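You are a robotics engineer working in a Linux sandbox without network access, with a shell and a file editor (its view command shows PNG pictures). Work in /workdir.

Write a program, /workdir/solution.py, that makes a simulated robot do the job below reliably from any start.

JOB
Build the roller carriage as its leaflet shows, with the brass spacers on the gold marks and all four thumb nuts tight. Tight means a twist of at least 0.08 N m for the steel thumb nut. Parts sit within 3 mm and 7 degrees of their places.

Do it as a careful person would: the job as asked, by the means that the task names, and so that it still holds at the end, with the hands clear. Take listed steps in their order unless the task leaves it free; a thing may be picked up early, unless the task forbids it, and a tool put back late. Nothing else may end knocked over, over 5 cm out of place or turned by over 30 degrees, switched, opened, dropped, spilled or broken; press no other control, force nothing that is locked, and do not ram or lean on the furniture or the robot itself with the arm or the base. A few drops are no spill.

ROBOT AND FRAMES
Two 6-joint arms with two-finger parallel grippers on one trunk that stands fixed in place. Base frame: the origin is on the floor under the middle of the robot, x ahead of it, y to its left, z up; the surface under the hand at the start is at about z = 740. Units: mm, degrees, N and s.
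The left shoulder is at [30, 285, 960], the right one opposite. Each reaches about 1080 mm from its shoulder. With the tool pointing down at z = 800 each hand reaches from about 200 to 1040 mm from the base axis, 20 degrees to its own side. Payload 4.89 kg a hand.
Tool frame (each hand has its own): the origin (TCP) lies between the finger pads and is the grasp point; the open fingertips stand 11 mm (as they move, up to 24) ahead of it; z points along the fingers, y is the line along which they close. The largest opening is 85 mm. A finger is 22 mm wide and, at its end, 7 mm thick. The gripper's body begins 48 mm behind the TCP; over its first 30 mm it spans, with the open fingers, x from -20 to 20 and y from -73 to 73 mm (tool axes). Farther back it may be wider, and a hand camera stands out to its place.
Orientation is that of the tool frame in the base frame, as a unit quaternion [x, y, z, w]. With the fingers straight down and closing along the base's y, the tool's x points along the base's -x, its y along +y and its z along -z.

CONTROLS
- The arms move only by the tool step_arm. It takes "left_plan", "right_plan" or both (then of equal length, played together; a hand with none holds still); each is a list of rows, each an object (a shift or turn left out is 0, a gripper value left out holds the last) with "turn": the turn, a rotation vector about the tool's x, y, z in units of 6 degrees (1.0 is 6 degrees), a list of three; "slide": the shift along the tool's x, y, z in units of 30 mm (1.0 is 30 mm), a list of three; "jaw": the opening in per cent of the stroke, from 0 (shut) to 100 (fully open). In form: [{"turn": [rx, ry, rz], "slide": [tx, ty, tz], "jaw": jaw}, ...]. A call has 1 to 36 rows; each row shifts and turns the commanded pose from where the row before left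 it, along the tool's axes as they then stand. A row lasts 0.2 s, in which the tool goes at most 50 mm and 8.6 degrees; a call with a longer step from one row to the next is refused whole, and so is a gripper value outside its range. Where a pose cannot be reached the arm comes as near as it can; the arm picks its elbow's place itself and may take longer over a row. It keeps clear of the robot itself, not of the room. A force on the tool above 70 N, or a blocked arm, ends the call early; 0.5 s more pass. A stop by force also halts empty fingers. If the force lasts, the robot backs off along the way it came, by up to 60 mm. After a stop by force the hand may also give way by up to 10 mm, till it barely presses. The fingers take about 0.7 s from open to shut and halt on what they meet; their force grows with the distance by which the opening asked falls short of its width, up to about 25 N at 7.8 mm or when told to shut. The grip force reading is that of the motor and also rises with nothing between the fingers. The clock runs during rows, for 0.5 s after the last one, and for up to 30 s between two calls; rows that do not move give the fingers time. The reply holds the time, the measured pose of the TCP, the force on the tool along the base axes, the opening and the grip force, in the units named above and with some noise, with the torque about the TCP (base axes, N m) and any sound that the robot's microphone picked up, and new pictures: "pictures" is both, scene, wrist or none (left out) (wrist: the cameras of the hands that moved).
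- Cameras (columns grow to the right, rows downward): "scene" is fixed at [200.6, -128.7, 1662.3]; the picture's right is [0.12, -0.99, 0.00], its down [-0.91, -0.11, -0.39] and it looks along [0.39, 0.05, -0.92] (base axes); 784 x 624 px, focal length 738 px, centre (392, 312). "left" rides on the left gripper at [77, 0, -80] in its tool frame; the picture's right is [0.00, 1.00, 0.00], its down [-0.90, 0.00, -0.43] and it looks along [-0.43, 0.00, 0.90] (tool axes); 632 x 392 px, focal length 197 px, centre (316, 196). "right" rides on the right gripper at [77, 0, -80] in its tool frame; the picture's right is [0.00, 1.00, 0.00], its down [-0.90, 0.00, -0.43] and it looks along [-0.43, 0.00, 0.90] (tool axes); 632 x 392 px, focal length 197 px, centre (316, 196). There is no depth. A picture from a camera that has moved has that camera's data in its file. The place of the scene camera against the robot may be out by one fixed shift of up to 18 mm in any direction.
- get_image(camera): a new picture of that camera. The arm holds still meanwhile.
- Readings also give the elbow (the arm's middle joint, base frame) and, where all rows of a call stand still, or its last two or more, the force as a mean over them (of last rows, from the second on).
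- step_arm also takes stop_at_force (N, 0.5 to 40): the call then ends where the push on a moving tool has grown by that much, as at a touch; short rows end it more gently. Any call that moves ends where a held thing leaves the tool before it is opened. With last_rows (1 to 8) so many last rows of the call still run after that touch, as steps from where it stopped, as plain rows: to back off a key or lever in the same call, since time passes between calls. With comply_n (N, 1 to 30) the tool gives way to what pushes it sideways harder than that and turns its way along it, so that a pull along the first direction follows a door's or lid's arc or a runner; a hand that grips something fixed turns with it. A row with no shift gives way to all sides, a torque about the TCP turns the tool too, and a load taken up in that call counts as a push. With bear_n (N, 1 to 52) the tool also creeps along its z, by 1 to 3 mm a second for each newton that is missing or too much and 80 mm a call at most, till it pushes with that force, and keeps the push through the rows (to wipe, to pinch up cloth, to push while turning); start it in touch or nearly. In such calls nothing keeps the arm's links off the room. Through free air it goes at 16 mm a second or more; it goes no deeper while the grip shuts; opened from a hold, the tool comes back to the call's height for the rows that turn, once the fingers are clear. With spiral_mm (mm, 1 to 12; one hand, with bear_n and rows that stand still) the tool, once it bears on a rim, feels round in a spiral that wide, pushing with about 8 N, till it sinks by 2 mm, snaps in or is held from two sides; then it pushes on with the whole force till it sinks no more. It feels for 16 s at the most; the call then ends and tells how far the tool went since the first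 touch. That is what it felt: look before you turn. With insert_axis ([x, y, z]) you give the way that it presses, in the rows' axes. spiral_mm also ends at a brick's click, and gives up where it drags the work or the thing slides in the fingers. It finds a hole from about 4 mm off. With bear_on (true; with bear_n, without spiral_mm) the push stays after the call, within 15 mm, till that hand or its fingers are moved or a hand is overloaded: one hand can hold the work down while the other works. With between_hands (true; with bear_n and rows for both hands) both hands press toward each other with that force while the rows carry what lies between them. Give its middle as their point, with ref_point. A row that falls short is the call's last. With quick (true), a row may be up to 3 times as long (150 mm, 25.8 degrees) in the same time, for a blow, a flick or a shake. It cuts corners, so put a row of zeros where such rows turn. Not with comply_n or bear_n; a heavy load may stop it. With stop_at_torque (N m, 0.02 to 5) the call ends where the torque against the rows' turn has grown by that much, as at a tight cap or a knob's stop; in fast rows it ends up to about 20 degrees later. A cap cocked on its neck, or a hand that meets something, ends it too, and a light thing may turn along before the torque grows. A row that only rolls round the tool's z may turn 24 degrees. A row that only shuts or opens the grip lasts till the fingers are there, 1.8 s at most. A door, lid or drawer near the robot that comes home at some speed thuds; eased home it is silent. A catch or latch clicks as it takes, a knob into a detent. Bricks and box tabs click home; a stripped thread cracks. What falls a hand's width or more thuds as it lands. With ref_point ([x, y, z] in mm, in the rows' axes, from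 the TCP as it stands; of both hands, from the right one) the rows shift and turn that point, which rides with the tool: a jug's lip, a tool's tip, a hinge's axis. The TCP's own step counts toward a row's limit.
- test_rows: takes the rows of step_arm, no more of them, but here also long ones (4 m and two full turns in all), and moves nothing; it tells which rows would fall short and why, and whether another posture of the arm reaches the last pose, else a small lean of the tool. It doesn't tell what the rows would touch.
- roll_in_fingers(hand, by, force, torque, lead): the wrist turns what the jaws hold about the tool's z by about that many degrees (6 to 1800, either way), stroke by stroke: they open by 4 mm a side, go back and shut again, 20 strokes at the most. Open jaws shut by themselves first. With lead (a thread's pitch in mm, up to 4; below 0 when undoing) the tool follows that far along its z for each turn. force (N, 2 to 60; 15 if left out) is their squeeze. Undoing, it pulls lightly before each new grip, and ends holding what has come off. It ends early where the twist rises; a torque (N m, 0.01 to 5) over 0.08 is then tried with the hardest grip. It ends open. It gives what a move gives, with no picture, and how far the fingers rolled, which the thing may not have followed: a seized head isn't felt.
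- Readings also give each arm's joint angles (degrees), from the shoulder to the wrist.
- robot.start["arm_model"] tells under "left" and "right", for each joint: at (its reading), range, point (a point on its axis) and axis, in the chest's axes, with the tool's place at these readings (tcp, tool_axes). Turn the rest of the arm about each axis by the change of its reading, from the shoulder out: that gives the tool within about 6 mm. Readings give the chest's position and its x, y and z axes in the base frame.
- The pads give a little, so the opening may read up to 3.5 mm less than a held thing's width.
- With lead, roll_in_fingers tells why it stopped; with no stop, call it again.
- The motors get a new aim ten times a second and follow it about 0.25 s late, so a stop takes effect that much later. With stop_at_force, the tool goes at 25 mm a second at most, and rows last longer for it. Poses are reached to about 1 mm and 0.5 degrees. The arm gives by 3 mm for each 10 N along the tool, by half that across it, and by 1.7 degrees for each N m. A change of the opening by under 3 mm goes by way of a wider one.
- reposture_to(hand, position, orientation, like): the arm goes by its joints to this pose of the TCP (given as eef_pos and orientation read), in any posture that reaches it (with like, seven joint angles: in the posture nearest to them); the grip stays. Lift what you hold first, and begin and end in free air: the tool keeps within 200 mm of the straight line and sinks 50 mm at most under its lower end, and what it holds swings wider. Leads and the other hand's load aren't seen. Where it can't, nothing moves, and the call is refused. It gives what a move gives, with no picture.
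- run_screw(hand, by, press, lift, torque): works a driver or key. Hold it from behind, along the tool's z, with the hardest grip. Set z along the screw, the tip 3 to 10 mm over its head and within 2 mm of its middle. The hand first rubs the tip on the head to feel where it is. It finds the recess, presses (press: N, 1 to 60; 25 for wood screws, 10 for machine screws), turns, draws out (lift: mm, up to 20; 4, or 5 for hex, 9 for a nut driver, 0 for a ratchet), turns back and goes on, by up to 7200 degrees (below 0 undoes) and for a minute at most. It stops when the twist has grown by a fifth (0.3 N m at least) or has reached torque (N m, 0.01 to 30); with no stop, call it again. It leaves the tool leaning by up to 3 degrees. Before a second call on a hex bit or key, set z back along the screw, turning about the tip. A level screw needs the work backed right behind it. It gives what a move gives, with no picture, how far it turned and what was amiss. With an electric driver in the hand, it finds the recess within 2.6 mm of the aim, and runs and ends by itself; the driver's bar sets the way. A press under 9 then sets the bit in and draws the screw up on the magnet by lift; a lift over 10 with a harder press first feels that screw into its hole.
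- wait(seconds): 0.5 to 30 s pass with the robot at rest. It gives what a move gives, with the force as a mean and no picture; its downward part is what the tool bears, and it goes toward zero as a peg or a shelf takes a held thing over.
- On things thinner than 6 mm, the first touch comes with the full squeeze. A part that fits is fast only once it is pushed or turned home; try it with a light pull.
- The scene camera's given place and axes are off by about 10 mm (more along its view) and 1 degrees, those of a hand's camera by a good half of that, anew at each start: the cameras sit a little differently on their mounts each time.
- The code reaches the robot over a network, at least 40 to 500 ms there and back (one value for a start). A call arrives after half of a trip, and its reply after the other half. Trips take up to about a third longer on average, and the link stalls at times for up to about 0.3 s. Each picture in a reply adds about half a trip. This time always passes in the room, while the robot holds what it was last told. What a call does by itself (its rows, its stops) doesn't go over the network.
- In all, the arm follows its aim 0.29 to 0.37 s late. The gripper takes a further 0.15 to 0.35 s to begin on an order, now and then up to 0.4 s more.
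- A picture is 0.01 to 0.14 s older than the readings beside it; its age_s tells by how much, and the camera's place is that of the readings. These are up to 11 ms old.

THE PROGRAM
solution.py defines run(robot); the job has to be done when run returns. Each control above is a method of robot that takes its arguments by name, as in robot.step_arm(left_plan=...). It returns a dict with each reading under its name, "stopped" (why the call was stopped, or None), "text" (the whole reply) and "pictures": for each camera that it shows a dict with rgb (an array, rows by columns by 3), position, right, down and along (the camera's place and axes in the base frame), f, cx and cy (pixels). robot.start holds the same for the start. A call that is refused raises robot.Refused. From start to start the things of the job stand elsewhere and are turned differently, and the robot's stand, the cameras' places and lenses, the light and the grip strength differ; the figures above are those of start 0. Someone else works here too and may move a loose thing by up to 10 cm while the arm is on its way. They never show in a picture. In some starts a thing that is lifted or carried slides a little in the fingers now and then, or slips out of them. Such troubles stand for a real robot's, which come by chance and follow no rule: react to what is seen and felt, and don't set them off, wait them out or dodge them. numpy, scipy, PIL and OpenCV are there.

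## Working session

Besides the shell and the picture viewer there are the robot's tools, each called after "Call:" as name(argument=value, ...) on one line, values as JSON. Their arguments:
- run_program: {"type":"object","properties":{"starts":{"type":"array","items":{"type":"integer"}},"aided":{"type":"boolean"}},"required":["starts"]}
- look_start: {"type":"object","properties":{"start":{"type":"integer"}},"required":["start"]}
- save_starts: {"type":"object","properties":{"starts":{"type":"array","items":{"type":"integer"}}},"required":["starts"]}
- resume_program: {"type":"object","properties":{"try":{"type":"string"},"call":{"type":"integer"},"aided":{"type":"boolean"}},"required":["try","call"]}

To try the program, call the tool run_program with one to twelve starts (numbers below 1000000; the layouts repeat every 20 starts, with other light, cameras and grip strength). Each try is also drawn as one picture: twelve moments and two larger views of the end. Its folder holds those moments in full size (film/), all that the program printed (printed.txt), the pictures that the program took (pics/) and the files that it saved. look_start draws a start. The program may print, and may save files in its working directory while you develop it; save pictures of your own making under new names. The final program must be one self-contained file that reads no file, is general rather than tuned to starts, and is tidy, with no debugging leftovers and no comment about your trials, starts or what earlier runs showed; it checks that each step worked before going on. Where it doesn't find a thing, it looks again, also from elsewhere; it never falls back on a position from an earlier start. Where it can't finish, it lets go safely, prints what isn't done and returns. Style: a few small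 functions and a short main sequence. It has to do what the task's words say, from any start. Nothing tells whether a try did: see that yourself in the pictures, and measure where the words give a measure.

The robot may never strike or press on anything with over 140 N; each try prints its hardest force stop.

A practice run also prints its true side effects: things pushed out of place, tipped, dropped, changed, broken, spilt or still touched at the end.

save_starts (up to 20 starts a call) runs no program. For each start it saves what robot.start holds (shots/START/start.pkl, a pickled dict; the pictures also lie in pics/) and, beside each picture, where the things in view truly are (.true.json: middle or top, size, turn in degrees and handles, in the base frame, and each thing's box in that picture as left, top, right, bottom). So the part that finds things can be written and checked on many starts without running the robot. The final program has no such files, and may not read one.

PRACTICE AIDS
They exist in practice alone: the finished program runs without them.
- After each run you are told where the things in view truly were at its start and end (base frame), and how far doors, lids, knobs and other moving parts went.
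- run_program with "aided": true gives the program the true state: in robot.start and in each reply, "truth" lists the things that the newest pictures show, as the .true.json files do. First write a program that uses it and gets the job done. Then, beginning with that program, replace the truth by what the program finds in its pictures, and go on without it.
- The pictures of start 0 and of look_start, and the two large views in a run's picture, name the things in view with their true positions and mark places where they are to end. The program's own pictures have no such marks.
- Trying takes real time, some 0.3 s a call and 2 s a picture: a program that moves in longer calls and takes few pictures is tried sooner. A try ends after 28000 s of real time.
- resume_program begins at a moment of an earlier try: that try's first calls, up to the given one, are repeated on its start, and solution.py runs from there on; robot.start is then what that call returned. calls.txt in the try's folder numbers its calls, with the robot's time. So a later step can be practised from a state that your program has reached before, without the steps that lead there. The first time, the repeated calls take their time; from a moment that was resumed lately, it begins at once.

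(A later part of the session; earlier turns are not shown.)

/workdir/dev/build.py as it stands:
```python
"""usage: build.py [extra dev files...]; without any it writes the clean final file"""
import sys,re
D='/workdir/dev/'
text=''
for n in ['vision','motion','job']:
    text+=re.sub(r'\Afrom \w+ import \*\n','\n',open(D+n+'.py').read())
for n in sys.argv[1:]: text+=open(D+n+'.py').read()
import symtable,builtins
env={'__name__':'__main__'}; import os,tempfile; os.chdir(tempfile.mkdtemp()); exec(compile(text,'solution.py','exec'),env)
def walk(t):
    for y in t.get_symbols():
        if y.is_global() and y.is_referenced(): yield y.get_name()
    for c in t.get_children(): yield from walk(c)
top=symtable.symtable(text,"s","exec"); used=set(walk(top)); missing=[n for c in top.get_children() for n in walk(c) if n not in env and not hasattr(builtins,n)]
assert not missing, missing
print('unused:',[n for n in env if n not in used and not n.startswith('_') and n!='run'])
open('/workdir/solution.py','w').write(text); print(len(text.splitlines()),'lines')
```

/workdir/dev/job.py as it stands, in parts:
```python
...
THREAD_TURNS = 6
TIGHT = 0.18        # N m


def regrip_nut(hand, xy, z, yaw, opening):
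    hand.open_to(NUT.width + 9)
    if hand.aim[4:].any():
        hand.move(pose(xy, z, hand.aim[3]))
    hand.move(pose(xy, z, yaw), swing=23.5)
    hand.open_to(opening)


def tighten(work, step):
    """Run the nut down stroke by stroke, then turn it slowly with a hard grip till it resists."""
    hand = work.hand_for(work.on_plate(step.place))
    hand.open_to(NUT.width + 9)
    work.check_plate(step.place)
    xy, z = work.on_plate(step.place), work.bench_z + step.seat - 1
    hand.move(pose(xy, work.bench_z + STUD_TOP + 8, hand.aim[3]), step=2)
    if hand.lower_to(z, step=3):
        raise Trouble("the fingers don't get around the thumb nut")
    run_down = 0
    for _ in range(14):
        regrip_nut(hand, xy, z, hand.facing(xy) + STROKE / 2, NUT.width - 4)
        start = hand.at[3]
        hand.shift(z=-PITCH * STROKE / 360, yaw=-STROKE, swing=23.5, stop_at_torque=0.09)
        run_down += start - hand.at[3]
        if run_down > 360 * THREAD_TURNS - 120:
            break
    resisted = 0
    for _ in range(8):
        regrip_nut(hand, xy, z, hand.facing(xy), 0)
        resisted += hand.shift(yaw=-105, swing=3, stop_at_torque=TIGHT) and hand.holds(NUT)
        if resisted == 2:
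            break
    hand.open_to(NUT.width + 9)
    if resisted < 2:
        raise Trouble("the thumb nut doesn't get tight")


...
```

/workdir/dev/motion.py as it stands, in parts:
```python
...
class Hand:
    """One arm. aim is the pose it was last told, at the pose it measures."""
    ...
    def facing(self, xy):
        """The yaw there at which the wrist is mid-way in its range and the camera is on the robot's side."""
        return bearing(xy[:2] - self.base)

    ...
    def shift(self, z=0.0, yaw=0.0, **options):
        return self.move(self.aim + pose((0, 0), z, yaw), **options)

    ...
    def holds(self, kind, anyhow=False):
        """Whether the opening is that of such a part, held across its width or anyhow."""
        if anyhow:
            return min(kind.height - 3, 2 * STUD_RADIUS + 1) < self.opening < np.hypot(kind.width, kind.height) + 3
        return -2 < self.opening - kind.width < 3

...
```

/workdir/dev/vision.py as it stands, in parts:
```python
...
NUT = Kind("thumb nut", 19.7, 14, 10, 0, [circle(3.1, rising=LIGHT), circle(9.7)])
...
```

```bash
cd /workdir && cat dev/motion.py
```

```text
from vision import *

# ---------------------------------------------------------------- moving

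FINGERTIP = np.array([0.0, 0.0, 24.0])  # from the TCP, in the tool's axes
POINTING_DOWN = Rotation.from_quat([0, 1, 0, 0])
ARM_BASES = {"right": (60.0, -420.0), "left": (60.0, 420.0)}
UPRIGHT_REACH = 885.0  # from an arm's base, with the fingers straight down
WRIST_LENGTH = 280.0
CLEAR_Z = 1076.0  # fingertips above everything on the bench
TOUCH = 5.0  # N
FINGER_ROOM = 16.0  # how much wider than a part the fingers open to take it
ASTRAY = 15.0  # a hand that ends farther than this from its aim has been given another by the robot


class Trouble(Exception):
    """A step didn't work, but may do so when it is begun anew."""


class Failure(Exception):
    """The job can't be finished."""


def pose(xy, z, yaw, lean=0.0, cant=0.0):
    """A hand's pose: the point between its fingertips, its yaw, and how far the fingers point ahead and aside."""
    return np.array([xy[0], xy[1], z, yaw, lean, cant], float)


def attitude(at):
    return Rotation.from_euler("ZYX", at[3:] * [1, -1, -1], degrees=True) * POINTING_DOWN


def row(start, end):
    """The row of step_arm that leads from one pose to the next."""
    turn = attitude(start).inv() * attitude(end)
    slide = attitude(start).inv().apply(end[:3] - start[:3]) + FINGERTIP - turn.apply(FINGERTIP)
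    return {"slide": (slide / 30).round(6).tolist(), "turn": (turn.as_rotvec(degrees=True) / 6).round(6).tolist()}


class Hand:
    """One arm. aim is the pose it was last told, at the pose it measures."""

    def __init__(self, robot, side):
        self.robot, self.side, self.base = robot, side, np.array(ARM_BASES[side])
        self.mount = None
        self.taken = None  # the kind of part that it took last
        self.taken_at = None  # the pose in which it did, for as long as it holds the part
        self.lost_along = None  # the way on which it has just lost one
        self.read(robot.start)
        self.aim = self.at

    def read(self, reply):
        self.tcp = np.array(reply[f"{self.side}_eef_pos"], float)
        self.opening, self.joints = reply[f"{self.side}_gripper_width"], reply[f"{self.side}_joint angles"]
        rotation = Rotation.from_quat(reply[f"{self.side}_orientation"])
        yaw, lean, cant = (rotation * POINTING_DOWN.inv()).as_euler("ZYX", degrees=True) * [1, -1, -1]
        tip = self.tcp + rotation.apply(FINGERTIP)
        self.at = pose(tip, tip[2], self.facing(tip) + wrapped(yaw - self.facing(tip)), lean, cant)

    def facing(self, xy):
        """The yaw there at which the wrist is mid-way in its range and the camera is on the robot's side."""
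        return bearing(xy[:2] - self.base)

    def homeward(self, xy):
        """A yaw there that heads past the robot on this arm's side, with the camera on the far side."""
        return self.facing(xy) + 135 * np.sign(self.base[1])

    def reaching(self, xy, z, yaw):
        """The pose there, with no more lean than it takes to reach so far."""
        lean = np.degrees(max(distance(xy, self.base) - UPRIGHT_REACH, 0) / WRIST_LENGTH)
        return pose(xy, z, yaw, min(lean / max(heading(yaw - self.facing(xy))[0], 0.5), 25))

    def send(self, rows, goal=None, **options):
        reply = self.robot.step_arm(**{f"{self.side}_plan": rows}, **options)
        self.read(reply)
        goal = self.aim if goal is None else goal
        if "row's line" in (reply["stopped"] or ""):
            goal = pose(self.aim, self.at[2], *self.aim[3:])
        elif reply["stopped"] or "out of reach" in reply["text"] or np.linalg.norm(goal[:3] - self.at[:3]) > ASTRAY:
            goal = self.at
        self.aim = goal
        if self.taken_at is not None and not self.holds(self.taken, anyhow=True):
            self.lose("the part has slipped out of the fingers")
        return reply

    def lose(self, reason):
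        """Give the held part up for lost. The fingers open, since they may have shut on a stud in its stead."""
        self.lost_along = np.linspace(self.taken_at[:2], self.at[:2], 12)
        self.release()
        raise Trouble(reason)

    def settle(self):
        """Give the aim as an absolute pose, so that the errors of relative rows don't add up."""
        rotation = attitude(self.aim)
        position = self.aim[:3] - rotation.apply(FINGERTIP)
        with suppress(self.robot.Refused):
            self.read(self.robot.reposture_to(hand=self.side, position=position.tolist(),
                                              orientation=rotation.as_quat().tolist(), like=self.joints))

    def move(self, goal, step=45.0, swing=7.5, **stop):
        """Go straight to a pose, by step mm and swing degrees a row. True if the stop asked for ended the move."""
        span = goal - self.aim
        count = int(max(np.linalg.norm(span[:3]) / step, np.linalg.norm(span[3:]) / swing)) + 1
        path = np.linspace(self.aim, goal, count + 1)
        for first in range(1, count + 1, 36):
            leg = [self.aim, *path[first:first + 36]]
            stopped = self.send([row(*pair) for pair in zip(leg, leg[1:])], leg[-1], **stop)["stopped"]
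            if stopped and "left the tool" in stopped:  # late news of a loss that is already known
                return self.move(goal, step, swing, **stop)
            if stopped and not stop:
                raise Trouble(stopped)
            if stopped:
                return True
        return False

    def shift(self, z=0.0, yaw=0.0, **options):
        return self.move(self.aim + pose((0, 0), z, yaw), **options)

    def rise_to(self, z, step=20.0):
        if z > self.aim[2] + 2:
            self.shift(z=z - self.aim[2], step=step)

    def travel(self, goal, step=45.0):
        """Go up, across and down to a pose."""
        self.rise_to(goal[2], step)
        if self.aim[2] > goal[2] + 20:
            self.move(pose(goal, self.aim[2], *goal[3:]), step)
        self.move(goal, step)

    def lower_to(self, z, step=2.0):
        """Go straight down; true if it touched something on the way."""
        return self.shift(z=z - self.aim[2], step=step, stop_at_force=TOUCH)

    def feel_in(self):
        """Let the held part feel its way down from the rim that it stands on."""
        self.send([{}], bear_n=6, spiral_mm=3, insert_axis=attitude(self.at).inv().apply(-UP).tolist())
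        self.aim = self.at

    def open_to(self, width):
        self.send([{"jaw": min(width / 0.85, 100)}])

    def holds(self, kind, anyhow=False):
        """Whether the opening is that of such a part, held across its width or anyhow."""
        if anyhow:
            return min(kind.height - 3, 2 * STUD_RADIUS + 1) < self.opening < np.hypot(kind.width, kind.height) + 3
        return -2 < self.opening - kind.width < 3

    def grip(self, kind, anyhow=False):
        self.open_to(0)
        if not self.holds(kind, anyhow):
            self.release()
            raise Trouble(f"the fingers missed the {kind.name}")
        self.taken, self.taken_at = kind, pose(self.aim, self.at[2], *self.aim[3:])

    def release(self, room=FINGER_ROOM):
        self.taken_at = None
        self.open_to(self.opening + room)

    def look(self):
        picture = self.send([{}], pictures="wrist")["pictures"][self.side]
        return View(picture, self.tcp, self.mount)

    def park(self):
        self.travel(pose(self.base + (280, 0), CLEAR_Z, 0))
```

```bash
cd /workdir && awk '{d=$2-p; p=$2; printf "%s:%s%.1f ",$1,($4=="step_arm"?"":"R"),d}' runs/043_start257/calls.txt | tr ' ' '\n' | sed -n 300,420p | tr '\n' ' '; ls runs/043_start257/pics | tail -22 | tr '\n' ' '; sed -n 1,140p dev/job.py
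```

```text
300:1.5 301:1.5 302:1.4 303:1.7 304:2.8 305:1.0 306:1.3 307:1.6 308:1.0 309:1.7 310:2.4 311:1.6 312:1.7 313:2.0 314:R1.1 315:1.0 316:1.6 317:3.6 318:1.4 319:1.2 320:1.1 321:R1.0 322:1.0 323:2.0 324:1.1 325:R1.0 326:1.1 327:1.5 328:2.3 329:1.0 330:2.2 331:1.9 332:3.4 333:1.5 334:3.5 335:1.7 336:3.4 337:1.4 338:3.5 339:1.4 340:3.5 341:1.4 342:3.5 343:1.4 344:3.5 345:1.4 346:3.4 347:1.5 348:3.5 349:1.8 350:3.5 351:1.4 352:3.5 353:1.4 354:3.5 355:2.1 356:3.4 357:1.5 358:2.2 359:1.8 360:7.2 361:1.5 362:1.0 363:1.5 364:1.5 365:10.8 366:1.4 367:1.8 368:1.4 369:10.1 370:1.4 371:1.8 372:1.7 373:11.3 374:2.4 375:1.9 376:1.4 377:10.1 378:1.5 379:1.9 380:1.6 381:9.6 382:1.5 383:1.8 384:1.4 385:10.9 386:1.4 387:1.9 388:1.4 389:10.0 390:1.7 391:1.4 392:1.0 393:3.7 394:R1.1 395:1.0 396:1.6 397:2.3 398:1.0 399:2.2 400:1.5 401:4.7 402:1.4 403:3.4 404:1.4 405:3.5 406:1.4 407:3.5 408:1.4 409:5.6 410:1.5 411:3.4 412:1.4 413:5.4 414:1.5 415:3.4 416:1.2 417:5.2 418:1.4 419:3.4 420:1.2 325_right.json 325_right.png 332_right.json 332_right.png 340_right.json 340_right.png 344_right.json 344_right.png 352_right.json 352_right.png 355_right.json 355_right.png 363_right.json 363_right.png 370_right.json 370_right.png 374_right.json 374_right.png 448_right.json 448_right.png 521_right.json 521_right.png from motion import *

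# ---------------------------------------------------------------- finding things

TRAVEL = STUD_TOP + 12  # height of the fingertips over the bench on the way
LOOKOUTS = [((430, 0), 0), ((610, 0), 20), ((520, -200), 15), ((520, 200), 15), ((330, -100), 0)]  # place, lean
MAP_CELL = 5
MAP = np.stack(np.meshgrid(np.arange(0.0, 1201, MAP_CELL), np.arange(-600.0, 601, MAP_CELL)), axis=-1)
CAMERA_OFFSET = 77.0
CALIBRATION_POSES = [  # yaw, lean, cant; the plate's middle from the fingertips, in the tool's axes
    ((-50, 0, 0), (57, 60, 86)), ((-100, 0, 0), (57, 0, 64)), ((-30, 0, 15), (57, 0, 86)), ((20, 18, 0), (57, 0, 96)),
    ((70, 0, -15), (57, 0, 86)), ((140, 0, 0), (57, 0, 64)), ((80, 0, 0), (57, -60, 86))]


class Workplace:
    """The hands and what they have seen: the bench, the plate and the loose parts."""

    def __init__(self, robot):
        self.hands = [Hand(robot, side) for side in ARM_BASES]
        self.hand = self.hands[0]
        self.bench_z = NOMINAL_BENCH_Z
        self.bare = np.zeros(MAP.shape[:2], bool)  # where the bench has been seen
        self.leaflets = np.empty((0, 3))  # the lines behind which they stand
        self.plate = None
        self.parts = []
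        self.mounted = []  # steps of the leaflet
        self.trails = {}  # for each kind of part, the places where one may have been lost
        self.misses = []  # where the hand has gone for a part in vain since it last got one

    def on_plate(self, xy):
        return self.plate.xy + turned(xy, self.plate.yaw)

    def close_up(self, xy):
        """Look for the plate from above that place. Gives the picture, or None if it isn't in it."""
        self.hand.travel(self.hand.reaching(xy + (72, 0), self.bench_z + 160, 0))
        view = self.hand.look()
        plate = find_plate(view, self.bench_z, self.plate)
        self.plate = plate or self.plate
        return plate and view

    def overviews(self):
        """Pictures of the bench from high up."""
        for xy, lean in LOOKOUTS:
            self.hand.travel(pose(xy, CLEAR_Z, 0, lean))
            yield self.hand.look()

    def survey(self):
        """Look over the bench till the plate is found. Gives a close picture of it."""
        guesses = []
        for view in self.overviews():
            guesses = sorted(guesses + [spot_plate(view, self.bench_z)], key=lambda guess: guess[0])
            if len(guesses) > 1 and guesses[-1][0] > 0.5 and (view := self.close_up(guesses.pop()[1])):
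                return view
        raise Trouble("the plate is nowhere to be seen")

    def calibrate_camera(self):
        """Learn how the working hand's camera sits, from views of the plate from all sides."""
        hand = self.hand
        mirror = np.sign(-hand.base[1])
        hand.open_to(0)
        for _ in range(3):
            views = [self.plate and self.close_up(self.plate.xy) or self.survey()]
            for angles, offset in CALIBRATION_POSES:
                goal = pose(self.plate.xy, self.bench_z + PLATE_THICKNESS, *np.multiply(angles, (mirror, 1, mirror)))
                goal[:3] -= attitude(goal).apply(np.multiply(offset, (1, mirror, 1)))
                hand.move(goal)
                views.append(hand.look())
            mount, bench_z, xy, yaw = calibrate(views, self.plate, self.bench_z)
            plates = [fit_plate(view, xy, yaw, bench_z) for view in views]
            if np.median([plate.support for plate in plates]) > 0.25 and all(
                    distance(plate.xy, xy) < 1.5 for plate in plates):
                hand.mount, self.bench_z, self.plate.xy, self.plate.yaw = mount, bench_z, xy, yaw
                return
        raise Trouble("the views of the plate don't agree")

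    def map_bench(self):
        """Learn where the bench is bare and where the leaflets stand on it."""
        paper = False
        for view in self.overviews():
            rgb = view.colours(raised(MAP, self.bench_z))
            self.bare |= ndimage.binary_erosion(is_bench(rgb))
            paper |= printed_sheets(rgb)
        self.leaflets = fences(MAP[paper & ~ndimage.binary_dilation(self.bare)], self.plate.xy)

    def past_leaflets(self, xy):
        """How far a place lies beyond the foot of the leaflets; below 0 in front of them."""
        return (raised(xy, 1.0) @ self.leaflets.T).max(-1, initial=-np.inf)

    def spots(self, least_room, spacing):
        """Bare places in front of the leaflets, and how much room there is around each."""
        free = self.bare & (self.past_leaflets(MAP) < 0) & (distance(MAP, self.plate.xy) < 540)
        free[free] = heights(self.solids(), MAP[free]) == 0
        every = (slice(None, None, spacing // MAP_CELL),) * 2
        room = MAP_CELL * ndimage.distance_transform_edt(free)[every]
        return MAP[every][room >= least_room], room[room >= least_room]

    def hand_for(self, xy):
        """The hand to work there, ready for it and with the other one out of its way."""
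        best = min(self.hands, key=lambda hand: max(distance(xy, hand.base), UPRIGHT_REACH))
        if best is not self.hand:
            self.hand.park()
            self.hand = best
        if best.mount is None:
            self.calibrate_camera()
        return best

    def look_over(self, place):
        """Bring the hand above a place on the plate, square to it and with the camera over it. Gives the picture."""
        hand, xy = self.hand, self.on_plate(place)
        outward = [place * (1, 0), place * (0, 1)] if place[1] else [(0, -1), (0, 1)]
        aside = min((wrapped(self.plate.yaw + bearing(way) - hand.facing(xy)) for way in outward), key=abs)
        _, _, z, _, lean, _ = pose(xy, self.bench_z, 0) if hand.taken_at is None else hand.taken_at
        hand.travel(pose(xy, z + TRAVEL, hand.facing(xy) + aside, lean), step=30)
        hand.settle()
        return hand.look()

    def check_plate(self, place):
        """Measure the plate anew from above that place, or else from farther off. Gives the picture from the place."""
        view = self.look_over(place)
        plate = max((fit_plate(view, self.plate.xy, self.plate.yaw, self.bench_z, REACHES[first:]) for first in (0, 2)),
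                    key=lambda seen: seen.support)
        if plate.support > 0.25:
            self.plate = plate
            return view
        if not self.close_up(self.plate.xy):
            self.survey()
        return self.look_over(place)

    def solids(self):
        """The plate, then all that is known to be on it and around it."""
        plate = self.plate
        return ([Solid(outline, plate.xy, plate.yaw, PLATE_THICKNESS) for outline in [PLATE_RIM] + GOLD_MARKS]
                + [Solid(circle(STUD_RADIUS, stud), plate.xy, plate.yaw, STUD_TOP) for stud in STUDS]
                + [Solid(step.kind.edges[-1], self.on_plate(step.place), plate.yaw, step.seat + step.kind.height)
                   for step in self.mounted]
                + [Solid(part.kind.edges[-1], part.xy, part.yaw, part.kind.height) for part in self.parts])

    def misses_at(self, xy):
        return sum(distance(xy, miss) < 10 for miss in self.misses)
```

```bash
cd /workdir && cat > dev/x_twist.py <<'EOF'

# practice only: read the twist while turning the nut with a hard grip
def run(robot):
    hand = Hand(robot, 'right')
    xy, z = hand.at[:2], hand.at[2]
    print('start', hand.at.round(1), hand.opening, robot.start['right_finger_force'], robot.start['right_moment'])
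    last = {}
    read = hand.read
    def spy(r): last.update(r); read(r)
    hand.read = spy
    def mean():
        r = robot.wait(seconds=1); return r['right_moment'][2], r['right_finger_force'], r['right_wrist_force']
    for k in range(2):
        regrip_nut(hand, xy, z, hand.facing(xy), 0)
        print('grip', hand.opening, mean())
        out = []
        for i in range(10):
            hand.shift(yaw=-10.5, swing=3); out.append(last['right_moment'][2])
        print('  Mz', out, mean())
    for limit in (0.18, 0.17, 0.16, 0.15, 0.14, 0.13, 0.12, 0.11):
        regrip_nut(hand, xy, z, hand.facing(xy), 0)
        y = hand.at[3]; m0 = last['right_moment'][2]
        s = hand.shift(yaw=-105, swing=3, stop_at_torque=limit)
        print(limit, s, 'turned', round(y - hand.at[3], 1), 'Mz', m0, last['right_moment'][2], 'w', hand.opening, 'g', last['right_finger_force'], last['stopped'])
EOF
python3 dev/build.py x_twist
```

```text
unused: ['ROUND', 'Step']
1202 lines
```

Call:
resume_program(try="043_start257", call=358)

```text
start 257: the program ran to its end; ended at 837 s after 67 calls; force stops 0; side effects: rc nut1 is still touched; picture: runs/044_start257/film.png
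truly, at the start (base frame, mm): black carriage plate middle [688.0, 61.0, 770.0], turned -147.0 degrees; round spacer middle [602.0, 125.0, 746.0], turned -104.0 degrees; white guide roller middle [589.0, 367.0, 746.0], turned 64.0 degrees; round spacer middle [575.0, 171.0, 746.0], turned 150.0 degrees; white guide roller middle [469.0, 186.0, 746.0], turned 28.0 degrees; brass spacer middle [546.0, 215.0, 746.0], turned -94.0 degrees; white guide roller middle [708.0, -110.0, 746.0], turned -99.0 degrees; brass spacer middle [808.0, -50.0, 746.0], turned 137.0 degrees; white guide roller middle [754.0, -37.0, 746.0], turned -165.0 degrees; orange bridge bar middle [607.0, -46.0, 744.0], turned -91.0 degrees; orange bridge bar middle [596.0, -158.0, 744.0], turned 59.0 degrees; steel thumb nut middle [765.0, 126.0, 747.0], turned 127.0 degrees; steel thumb nut middle [602.0, 252.0, 747.0], turned -75.0 degrees; steel thumb nut middle [461.0, 71.0, 747.0], turned -164.0 degrees; steel thumb nut middle [830.0, 40.0, 747.0], turned 68.0 degrees; roller carriage leaflet middle [864.0, 278.0, 873.0], turned -38.0 degrees
truly, at the end (base frame, mm): black carriage plate middle [687.0, 61.0, 770.0], turned -147.0 degrees; round spacer middle [737.0, 46.0, 756.0], turned -133.0 degrees; white guide roller middle [680.0, 9.0, 768.0], turned -42.0 degrees; round spacer middle [694.0, 113.0, 756.0], turned 135.0 degrees; white guide roller middle [637.0, 76.0, 768.0], turned 90.0 degrees; brass spacer middle [637.0, 76.0, 756.0], turned -28.0 degrees; white guide roller middle [738.0, 46.0, 768.0], turned -97.0 degrees; brass spacer middle [681.0, 9.0, 756.0], turned 93.0 degrees; white guide roller middle [694.0, 113.0, 768.0], turned -162.0 degrees; orange bridge bar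 middle [659.0, 42.0, 778.0], turned 33.0 degrees; orange bridge bar middle [716.0, 79.0, 778.0], turned -147.0 degrees; steel thumb nut middle [694.0, 113.0, 790.0], turned -92.0 degrees; steel thumb nut middle [461.0, 71.0, 747.0], turned -164.0 degrees; steel thumb nut middle [830.0, 40.0, 747.0], turned 68.0 degrees; roller carriage leaflet middle [864.0, 278.0, 873.0], turned -38.0 degrees; flat spares box inner wall middle [791.0, -155.0, 741.0], turned to 0.0 degrees (shut 90.0, open 0.0)
truly, parts that move: flat spares box right front ear turns from 90 (shut) to 0 (open) degrees: -0 at the start, -0 to -0 on the way, -0 at the end; flat spares box inner wall turns from 90 (shut) to 0 (open) degrees: 0 at the start, 0 to 0 on the way, 0 at the end; flat spares box left front ear turns from 90 (shut) to 0 (open) degrees: -0 at the start, -0 to -0 on the way, -0 at the end
start [ 6.939e+02  1.129e+02  7.863e+02  3.990e+01  0.000e+00 -1.000e-01] 29.1 0.0 [0.01, 0.0, -0.02]
grip 19.5 (0.01, 20.7, [-0.1, -1.1, -0.5])
  Mz [0.03, 0.0, 0.04, 0.07, 0.15, 0.16, 0.08, 0.0, 0.16, 0.06] (0.05, 21.5, [0.1, 0.5, 2.3])
grip 19.7 (0.03, 20.9, [1.3, -1.0, 0.0])
  Mz [0.09, 0.04, 0.18, 0.1, 0.01, 0.15, 0.1, 0.07, 0.13, 0.1] (-0.03, 20.8, [0.6, 0.2, 0.8])
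0.18 False turned 105.1 Mz 0.04 0.09 w 19.9 g 20.2 None
0.17 False turned 105.0 Mz 0.02 0.07 w 19.9 g 20.3 None
0.16 False turned 105.0 Mz 0.05 0.04 w 20.2 g 20.4 None
0.15 True turned 1.6 Mz 0.04 0.01 w 19.6 g 20.7 stopped in row 3 (right hand): the torque grew by the amount asked; the commanded pose is now the measured one
0.14 True turned 1.2 Mz 0.02 0.02 w 19.5 g 20.6 stopped in row 3 (right hand): the torque grew by the amount asked; the commanded pose is now the measured one
0.13 True turned 1.2 Mz 0.02 -0.01 w 19.2 g 20.8 stopped in row 3 (right hand): the torque grew by the amount asked; the commanded pose is now the measured one
0.12 True turned 0.5 Mz 0.04 -0.06 w 19.6 g 20.9 stopped in row 2 (right hand): the torque grew by the amount asked; the commanded pose is now the measured one
0.11 True turned 0.5 Mz 0.03 -0.02 w 19.7 g 20.8 stopped in row 2 (right hand): the torque grew by the amount asked; the commanded pose is now the measured one
```

```bash
cd /workdir && sed -n 470,482p dev/job.py && python3 - <<'EOF'
p='dev/job.py'; t=open(p).read()
t=t.replace("TIGHT = 0.18        # N m\n","TWISTS = np.geomspace(0.18, 0.10, 10).tolist()  # N m, stroke by stroke: a weak grip slides before it gives the first\n")
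t=t.replace("""    for _ in range(8):
        regrip_nut(hand, xy, z, hand.facing(xy), 0)
        resisted += hand.shift(yaw=-105, swing=3, stop_at_torque=TIGHT) and hand.holds(NUT)""","""    for twist in TWISTS:
        regrip_nut(hand, xy, z, hand.facing(xy), 0)
        resisted += hand.shift(yaw=-105, swing=3, stop_at_torque=twist) and hand.holds(NUT)""")
open(p,'w').write(t)
EOF
cat > dev/x_twist.py <<'EOF'

# practice only: the slow strokes alone
def run(robot):
    hand = Hand(robot, 'right')
    xy, z = hand.at[:2], hand.at[2]
    resisted = 0
    for twist in TWISTS:
        regrip_nut(hand, xy, z, hand.facing(xy), 0)
        y = hand.at[3]
        resisted += hand.shift(yaw=-105, swing=3, stop_at_torque=twist) and hand.holds(NUT)
        print(round(twist, 3), resisted, 'turned', round(y - hand.at[3], 1))
        if resisted == 2:
            break
    print('undo, then see whether the low limits stop falsely on a loose nut')
    for _ in range(5):
        regrip_nut(hand, xy, z + 1, hand.facing(xy) - 90, 0)
        hand.shift(z=0.5, yaw=180, swing=15)
    for twist in [0.10] * 10:
        regrip_nut(hand, xy, z + 1, hand.facing(xy), 0)
        y = hand.at[3]
        s = hand.shift(yaw=-105, swing=3, stop_at_torque=twist)
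        print(round(twist, 3), s, 'turned', round(y - hand.at[3], 1))
EOF
python3 dev/build.py x_twist
```

```text
        hand.release()
        hand.rise_to(work.bench_z + TRAVEL)


# ---------------------------------------------------------------- tightening

STROKE = 300.0      # degrees that the wrist turns a nut in one grip
PITCH = 1.0
THREAD_TURNS = 6
TIGHT = 0.18        # N m


def regrip_nut(hand, xy, z, yaw, opening):
unused: ['ROUND', 'Step']
1200 lines
```

Call:
resume_program(try="043_start257", call=358)

```text
start 257: the program ran to its end; ended at 909 s after 75 calls; force stops 0; side effects: rc nut1 is still touched; picture: runs/045_start257/film.png
truly, at the start (base frame, mm): black carriage plate middle [688.0, 61.0, 770.0], turned -147.0 degrees; round spacer middle [602.0, 125.0, 746.0], turned -104.0 degrees; white guide roller middle [589.0, 367.0, 746.0], turned 64.0 degrees; round spacer middle [575.0, 171.0, 746.0], turned 150.0 degrees; white guide roller middle [469.0, 186.0, 746.0], turned 28.0 degrees; brass spacer middle [546.0, 215.0, 746.0], turned -94.0 degrees; white guide roller middle [708.0, -110.0, 746.0], turned -99.0 degrees; brass spacer middle [808.0, -50.0, 746.0], turned 137.0 degrees; white guide roller middle [754.0, -37.0, 746.0], turned -165.0 degrees; orange bridge bar middle [607.0, -46.0, 744.0], turned -91.0 degrees; orange bridge bar middle [596.0, -158.0, 744.0], turned 59.0 degrees; steel thumb nut middle [765.0, 126.0, 747.0], turned 127.0 degrees; steel thumb nut middle [602.0, 252.0, 747.0], turned -75.0 degrees; steel thumb nut middle [461.0, 71.0, 747.0], turned -164.0 degrees; steel thumb nut middle [830.0, 40.0, 747.0], turned 68.0 degrees; roller carriage leaflet middle [864.0,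 278.0, 873.0], turned -38.0 degrees
truly, at the end (base frame, mm): black carriage plate middle [687.0, 61.0, 770.0], turned -147.0 degrees; round spacer middle [737.0, 46.0, 756.0], turned -133.0 degrees; white guide roller middle [680.0, 9.0, 768.0], turned -42.0 degrees; white guide roller middle [637.0, 75.0, 768.0], turned 91.0 degrees; white guide roller middle [737.0, 46.0, 768.0], turned -97.0 degrees; white guide roller middle [693.0, 113.0, 768.0], turned -162.0 degrees; orange bridge bar middle [659.0, 42.0, 778.0], turned 33.0 degrees; orange bridge bar middle [715.0, 79.0, 778.0], turned -147.0 degrees; steel thumb nut middle [765.0, 126.0, 747.0], turned 127.0 degrees; steel thumb nut middle [693.0, 113.0, 790.0], turned -80.0 degrees; steel thumb nut middle [461.0, 71.0, 747.0], turned -164.0 degrees; steel thumb nut middle [830.0, 40.0, 747.0], turned 68.0 degrees; roller carriage leaflet middle [864.0, 278.0, 873.0], turned -38.0 degrees; flat spares box inner wall middle [791.0, -155.0, 741.0], turned to 0.0 degrees (shut 90.0, open 0.0); flat spares box wall top middle [810.0, -173.0, 741.0], turned to -0.0 degrees (shut 90.0, open 0.0); flat spares box left front ear middle [894.0, -124.0, 741.0], turned to -0.0 degrees (shut 90.0, open 0.0)
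truly, parts that move: flat spares box inner wall turns from 90 (shut) to 0 (open) degrees: 0 at the start, 0 to 0 on the way, 0 at the end; flat spares box wall top turns from 90 (shut) to 0 (open) degrees: -0 at the start, -0 to -0 on the way, -0 at the end; flat spares box left front ear turns from 90 (shut) to 0 (open) degrees: -0 at the start, -0 to -0 on the way, -0 at the end
0.18 1 turned 61.2
0.169 1 turned 105.1
0.158 2 turned 0.9
undo, then see whether the low limits stop falsely on a loose nut
0.1 False turned 105.3
0.1 False turned 105.3
0.1 False turned 105.2
0.1 False turned 105.0
0.1 False turned 105.1
0.1 False turned 104.9
0.1 False turned 104.8
0.1 False turned 104.8
0.1 True turned 44.1
0.1 True turned 14.9
```

```bash
cd /workdir && sed -i 's|^TWISTS = .*|TWISTS = np.geomspace(0.18, 0.10, 10).tolist()  # N m; less with each stroke, since a weak grip slides on a tight nut|' dev/job.py && python3 dev/build.py && cp solution.py dev/final_v5.py && diff dev/final_v4.py solution.py
```

```text
unused: ['ROUND', 'Step']
1178 lines
1108c1108
< TIGHT = 0.18        # N m
---
> TWISTS = np.geomspace(0.18, 0.10, 10).tolist()  # N m; less with each stroke, since a weak grip slides on a tight nut
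1137c1137
<     for _ in range(8):
---
>     for twist in TWISTS:
1139c1139
<         resisted += hand.shift(yaw=-105, swing=3, stop_at_torque=TIGHT) and hand.holds(NUT)
---
>         resisted += hand.shift(yaw=-105, swing=3, stop_at_torque=twist) and hand.holds(NUT)
```

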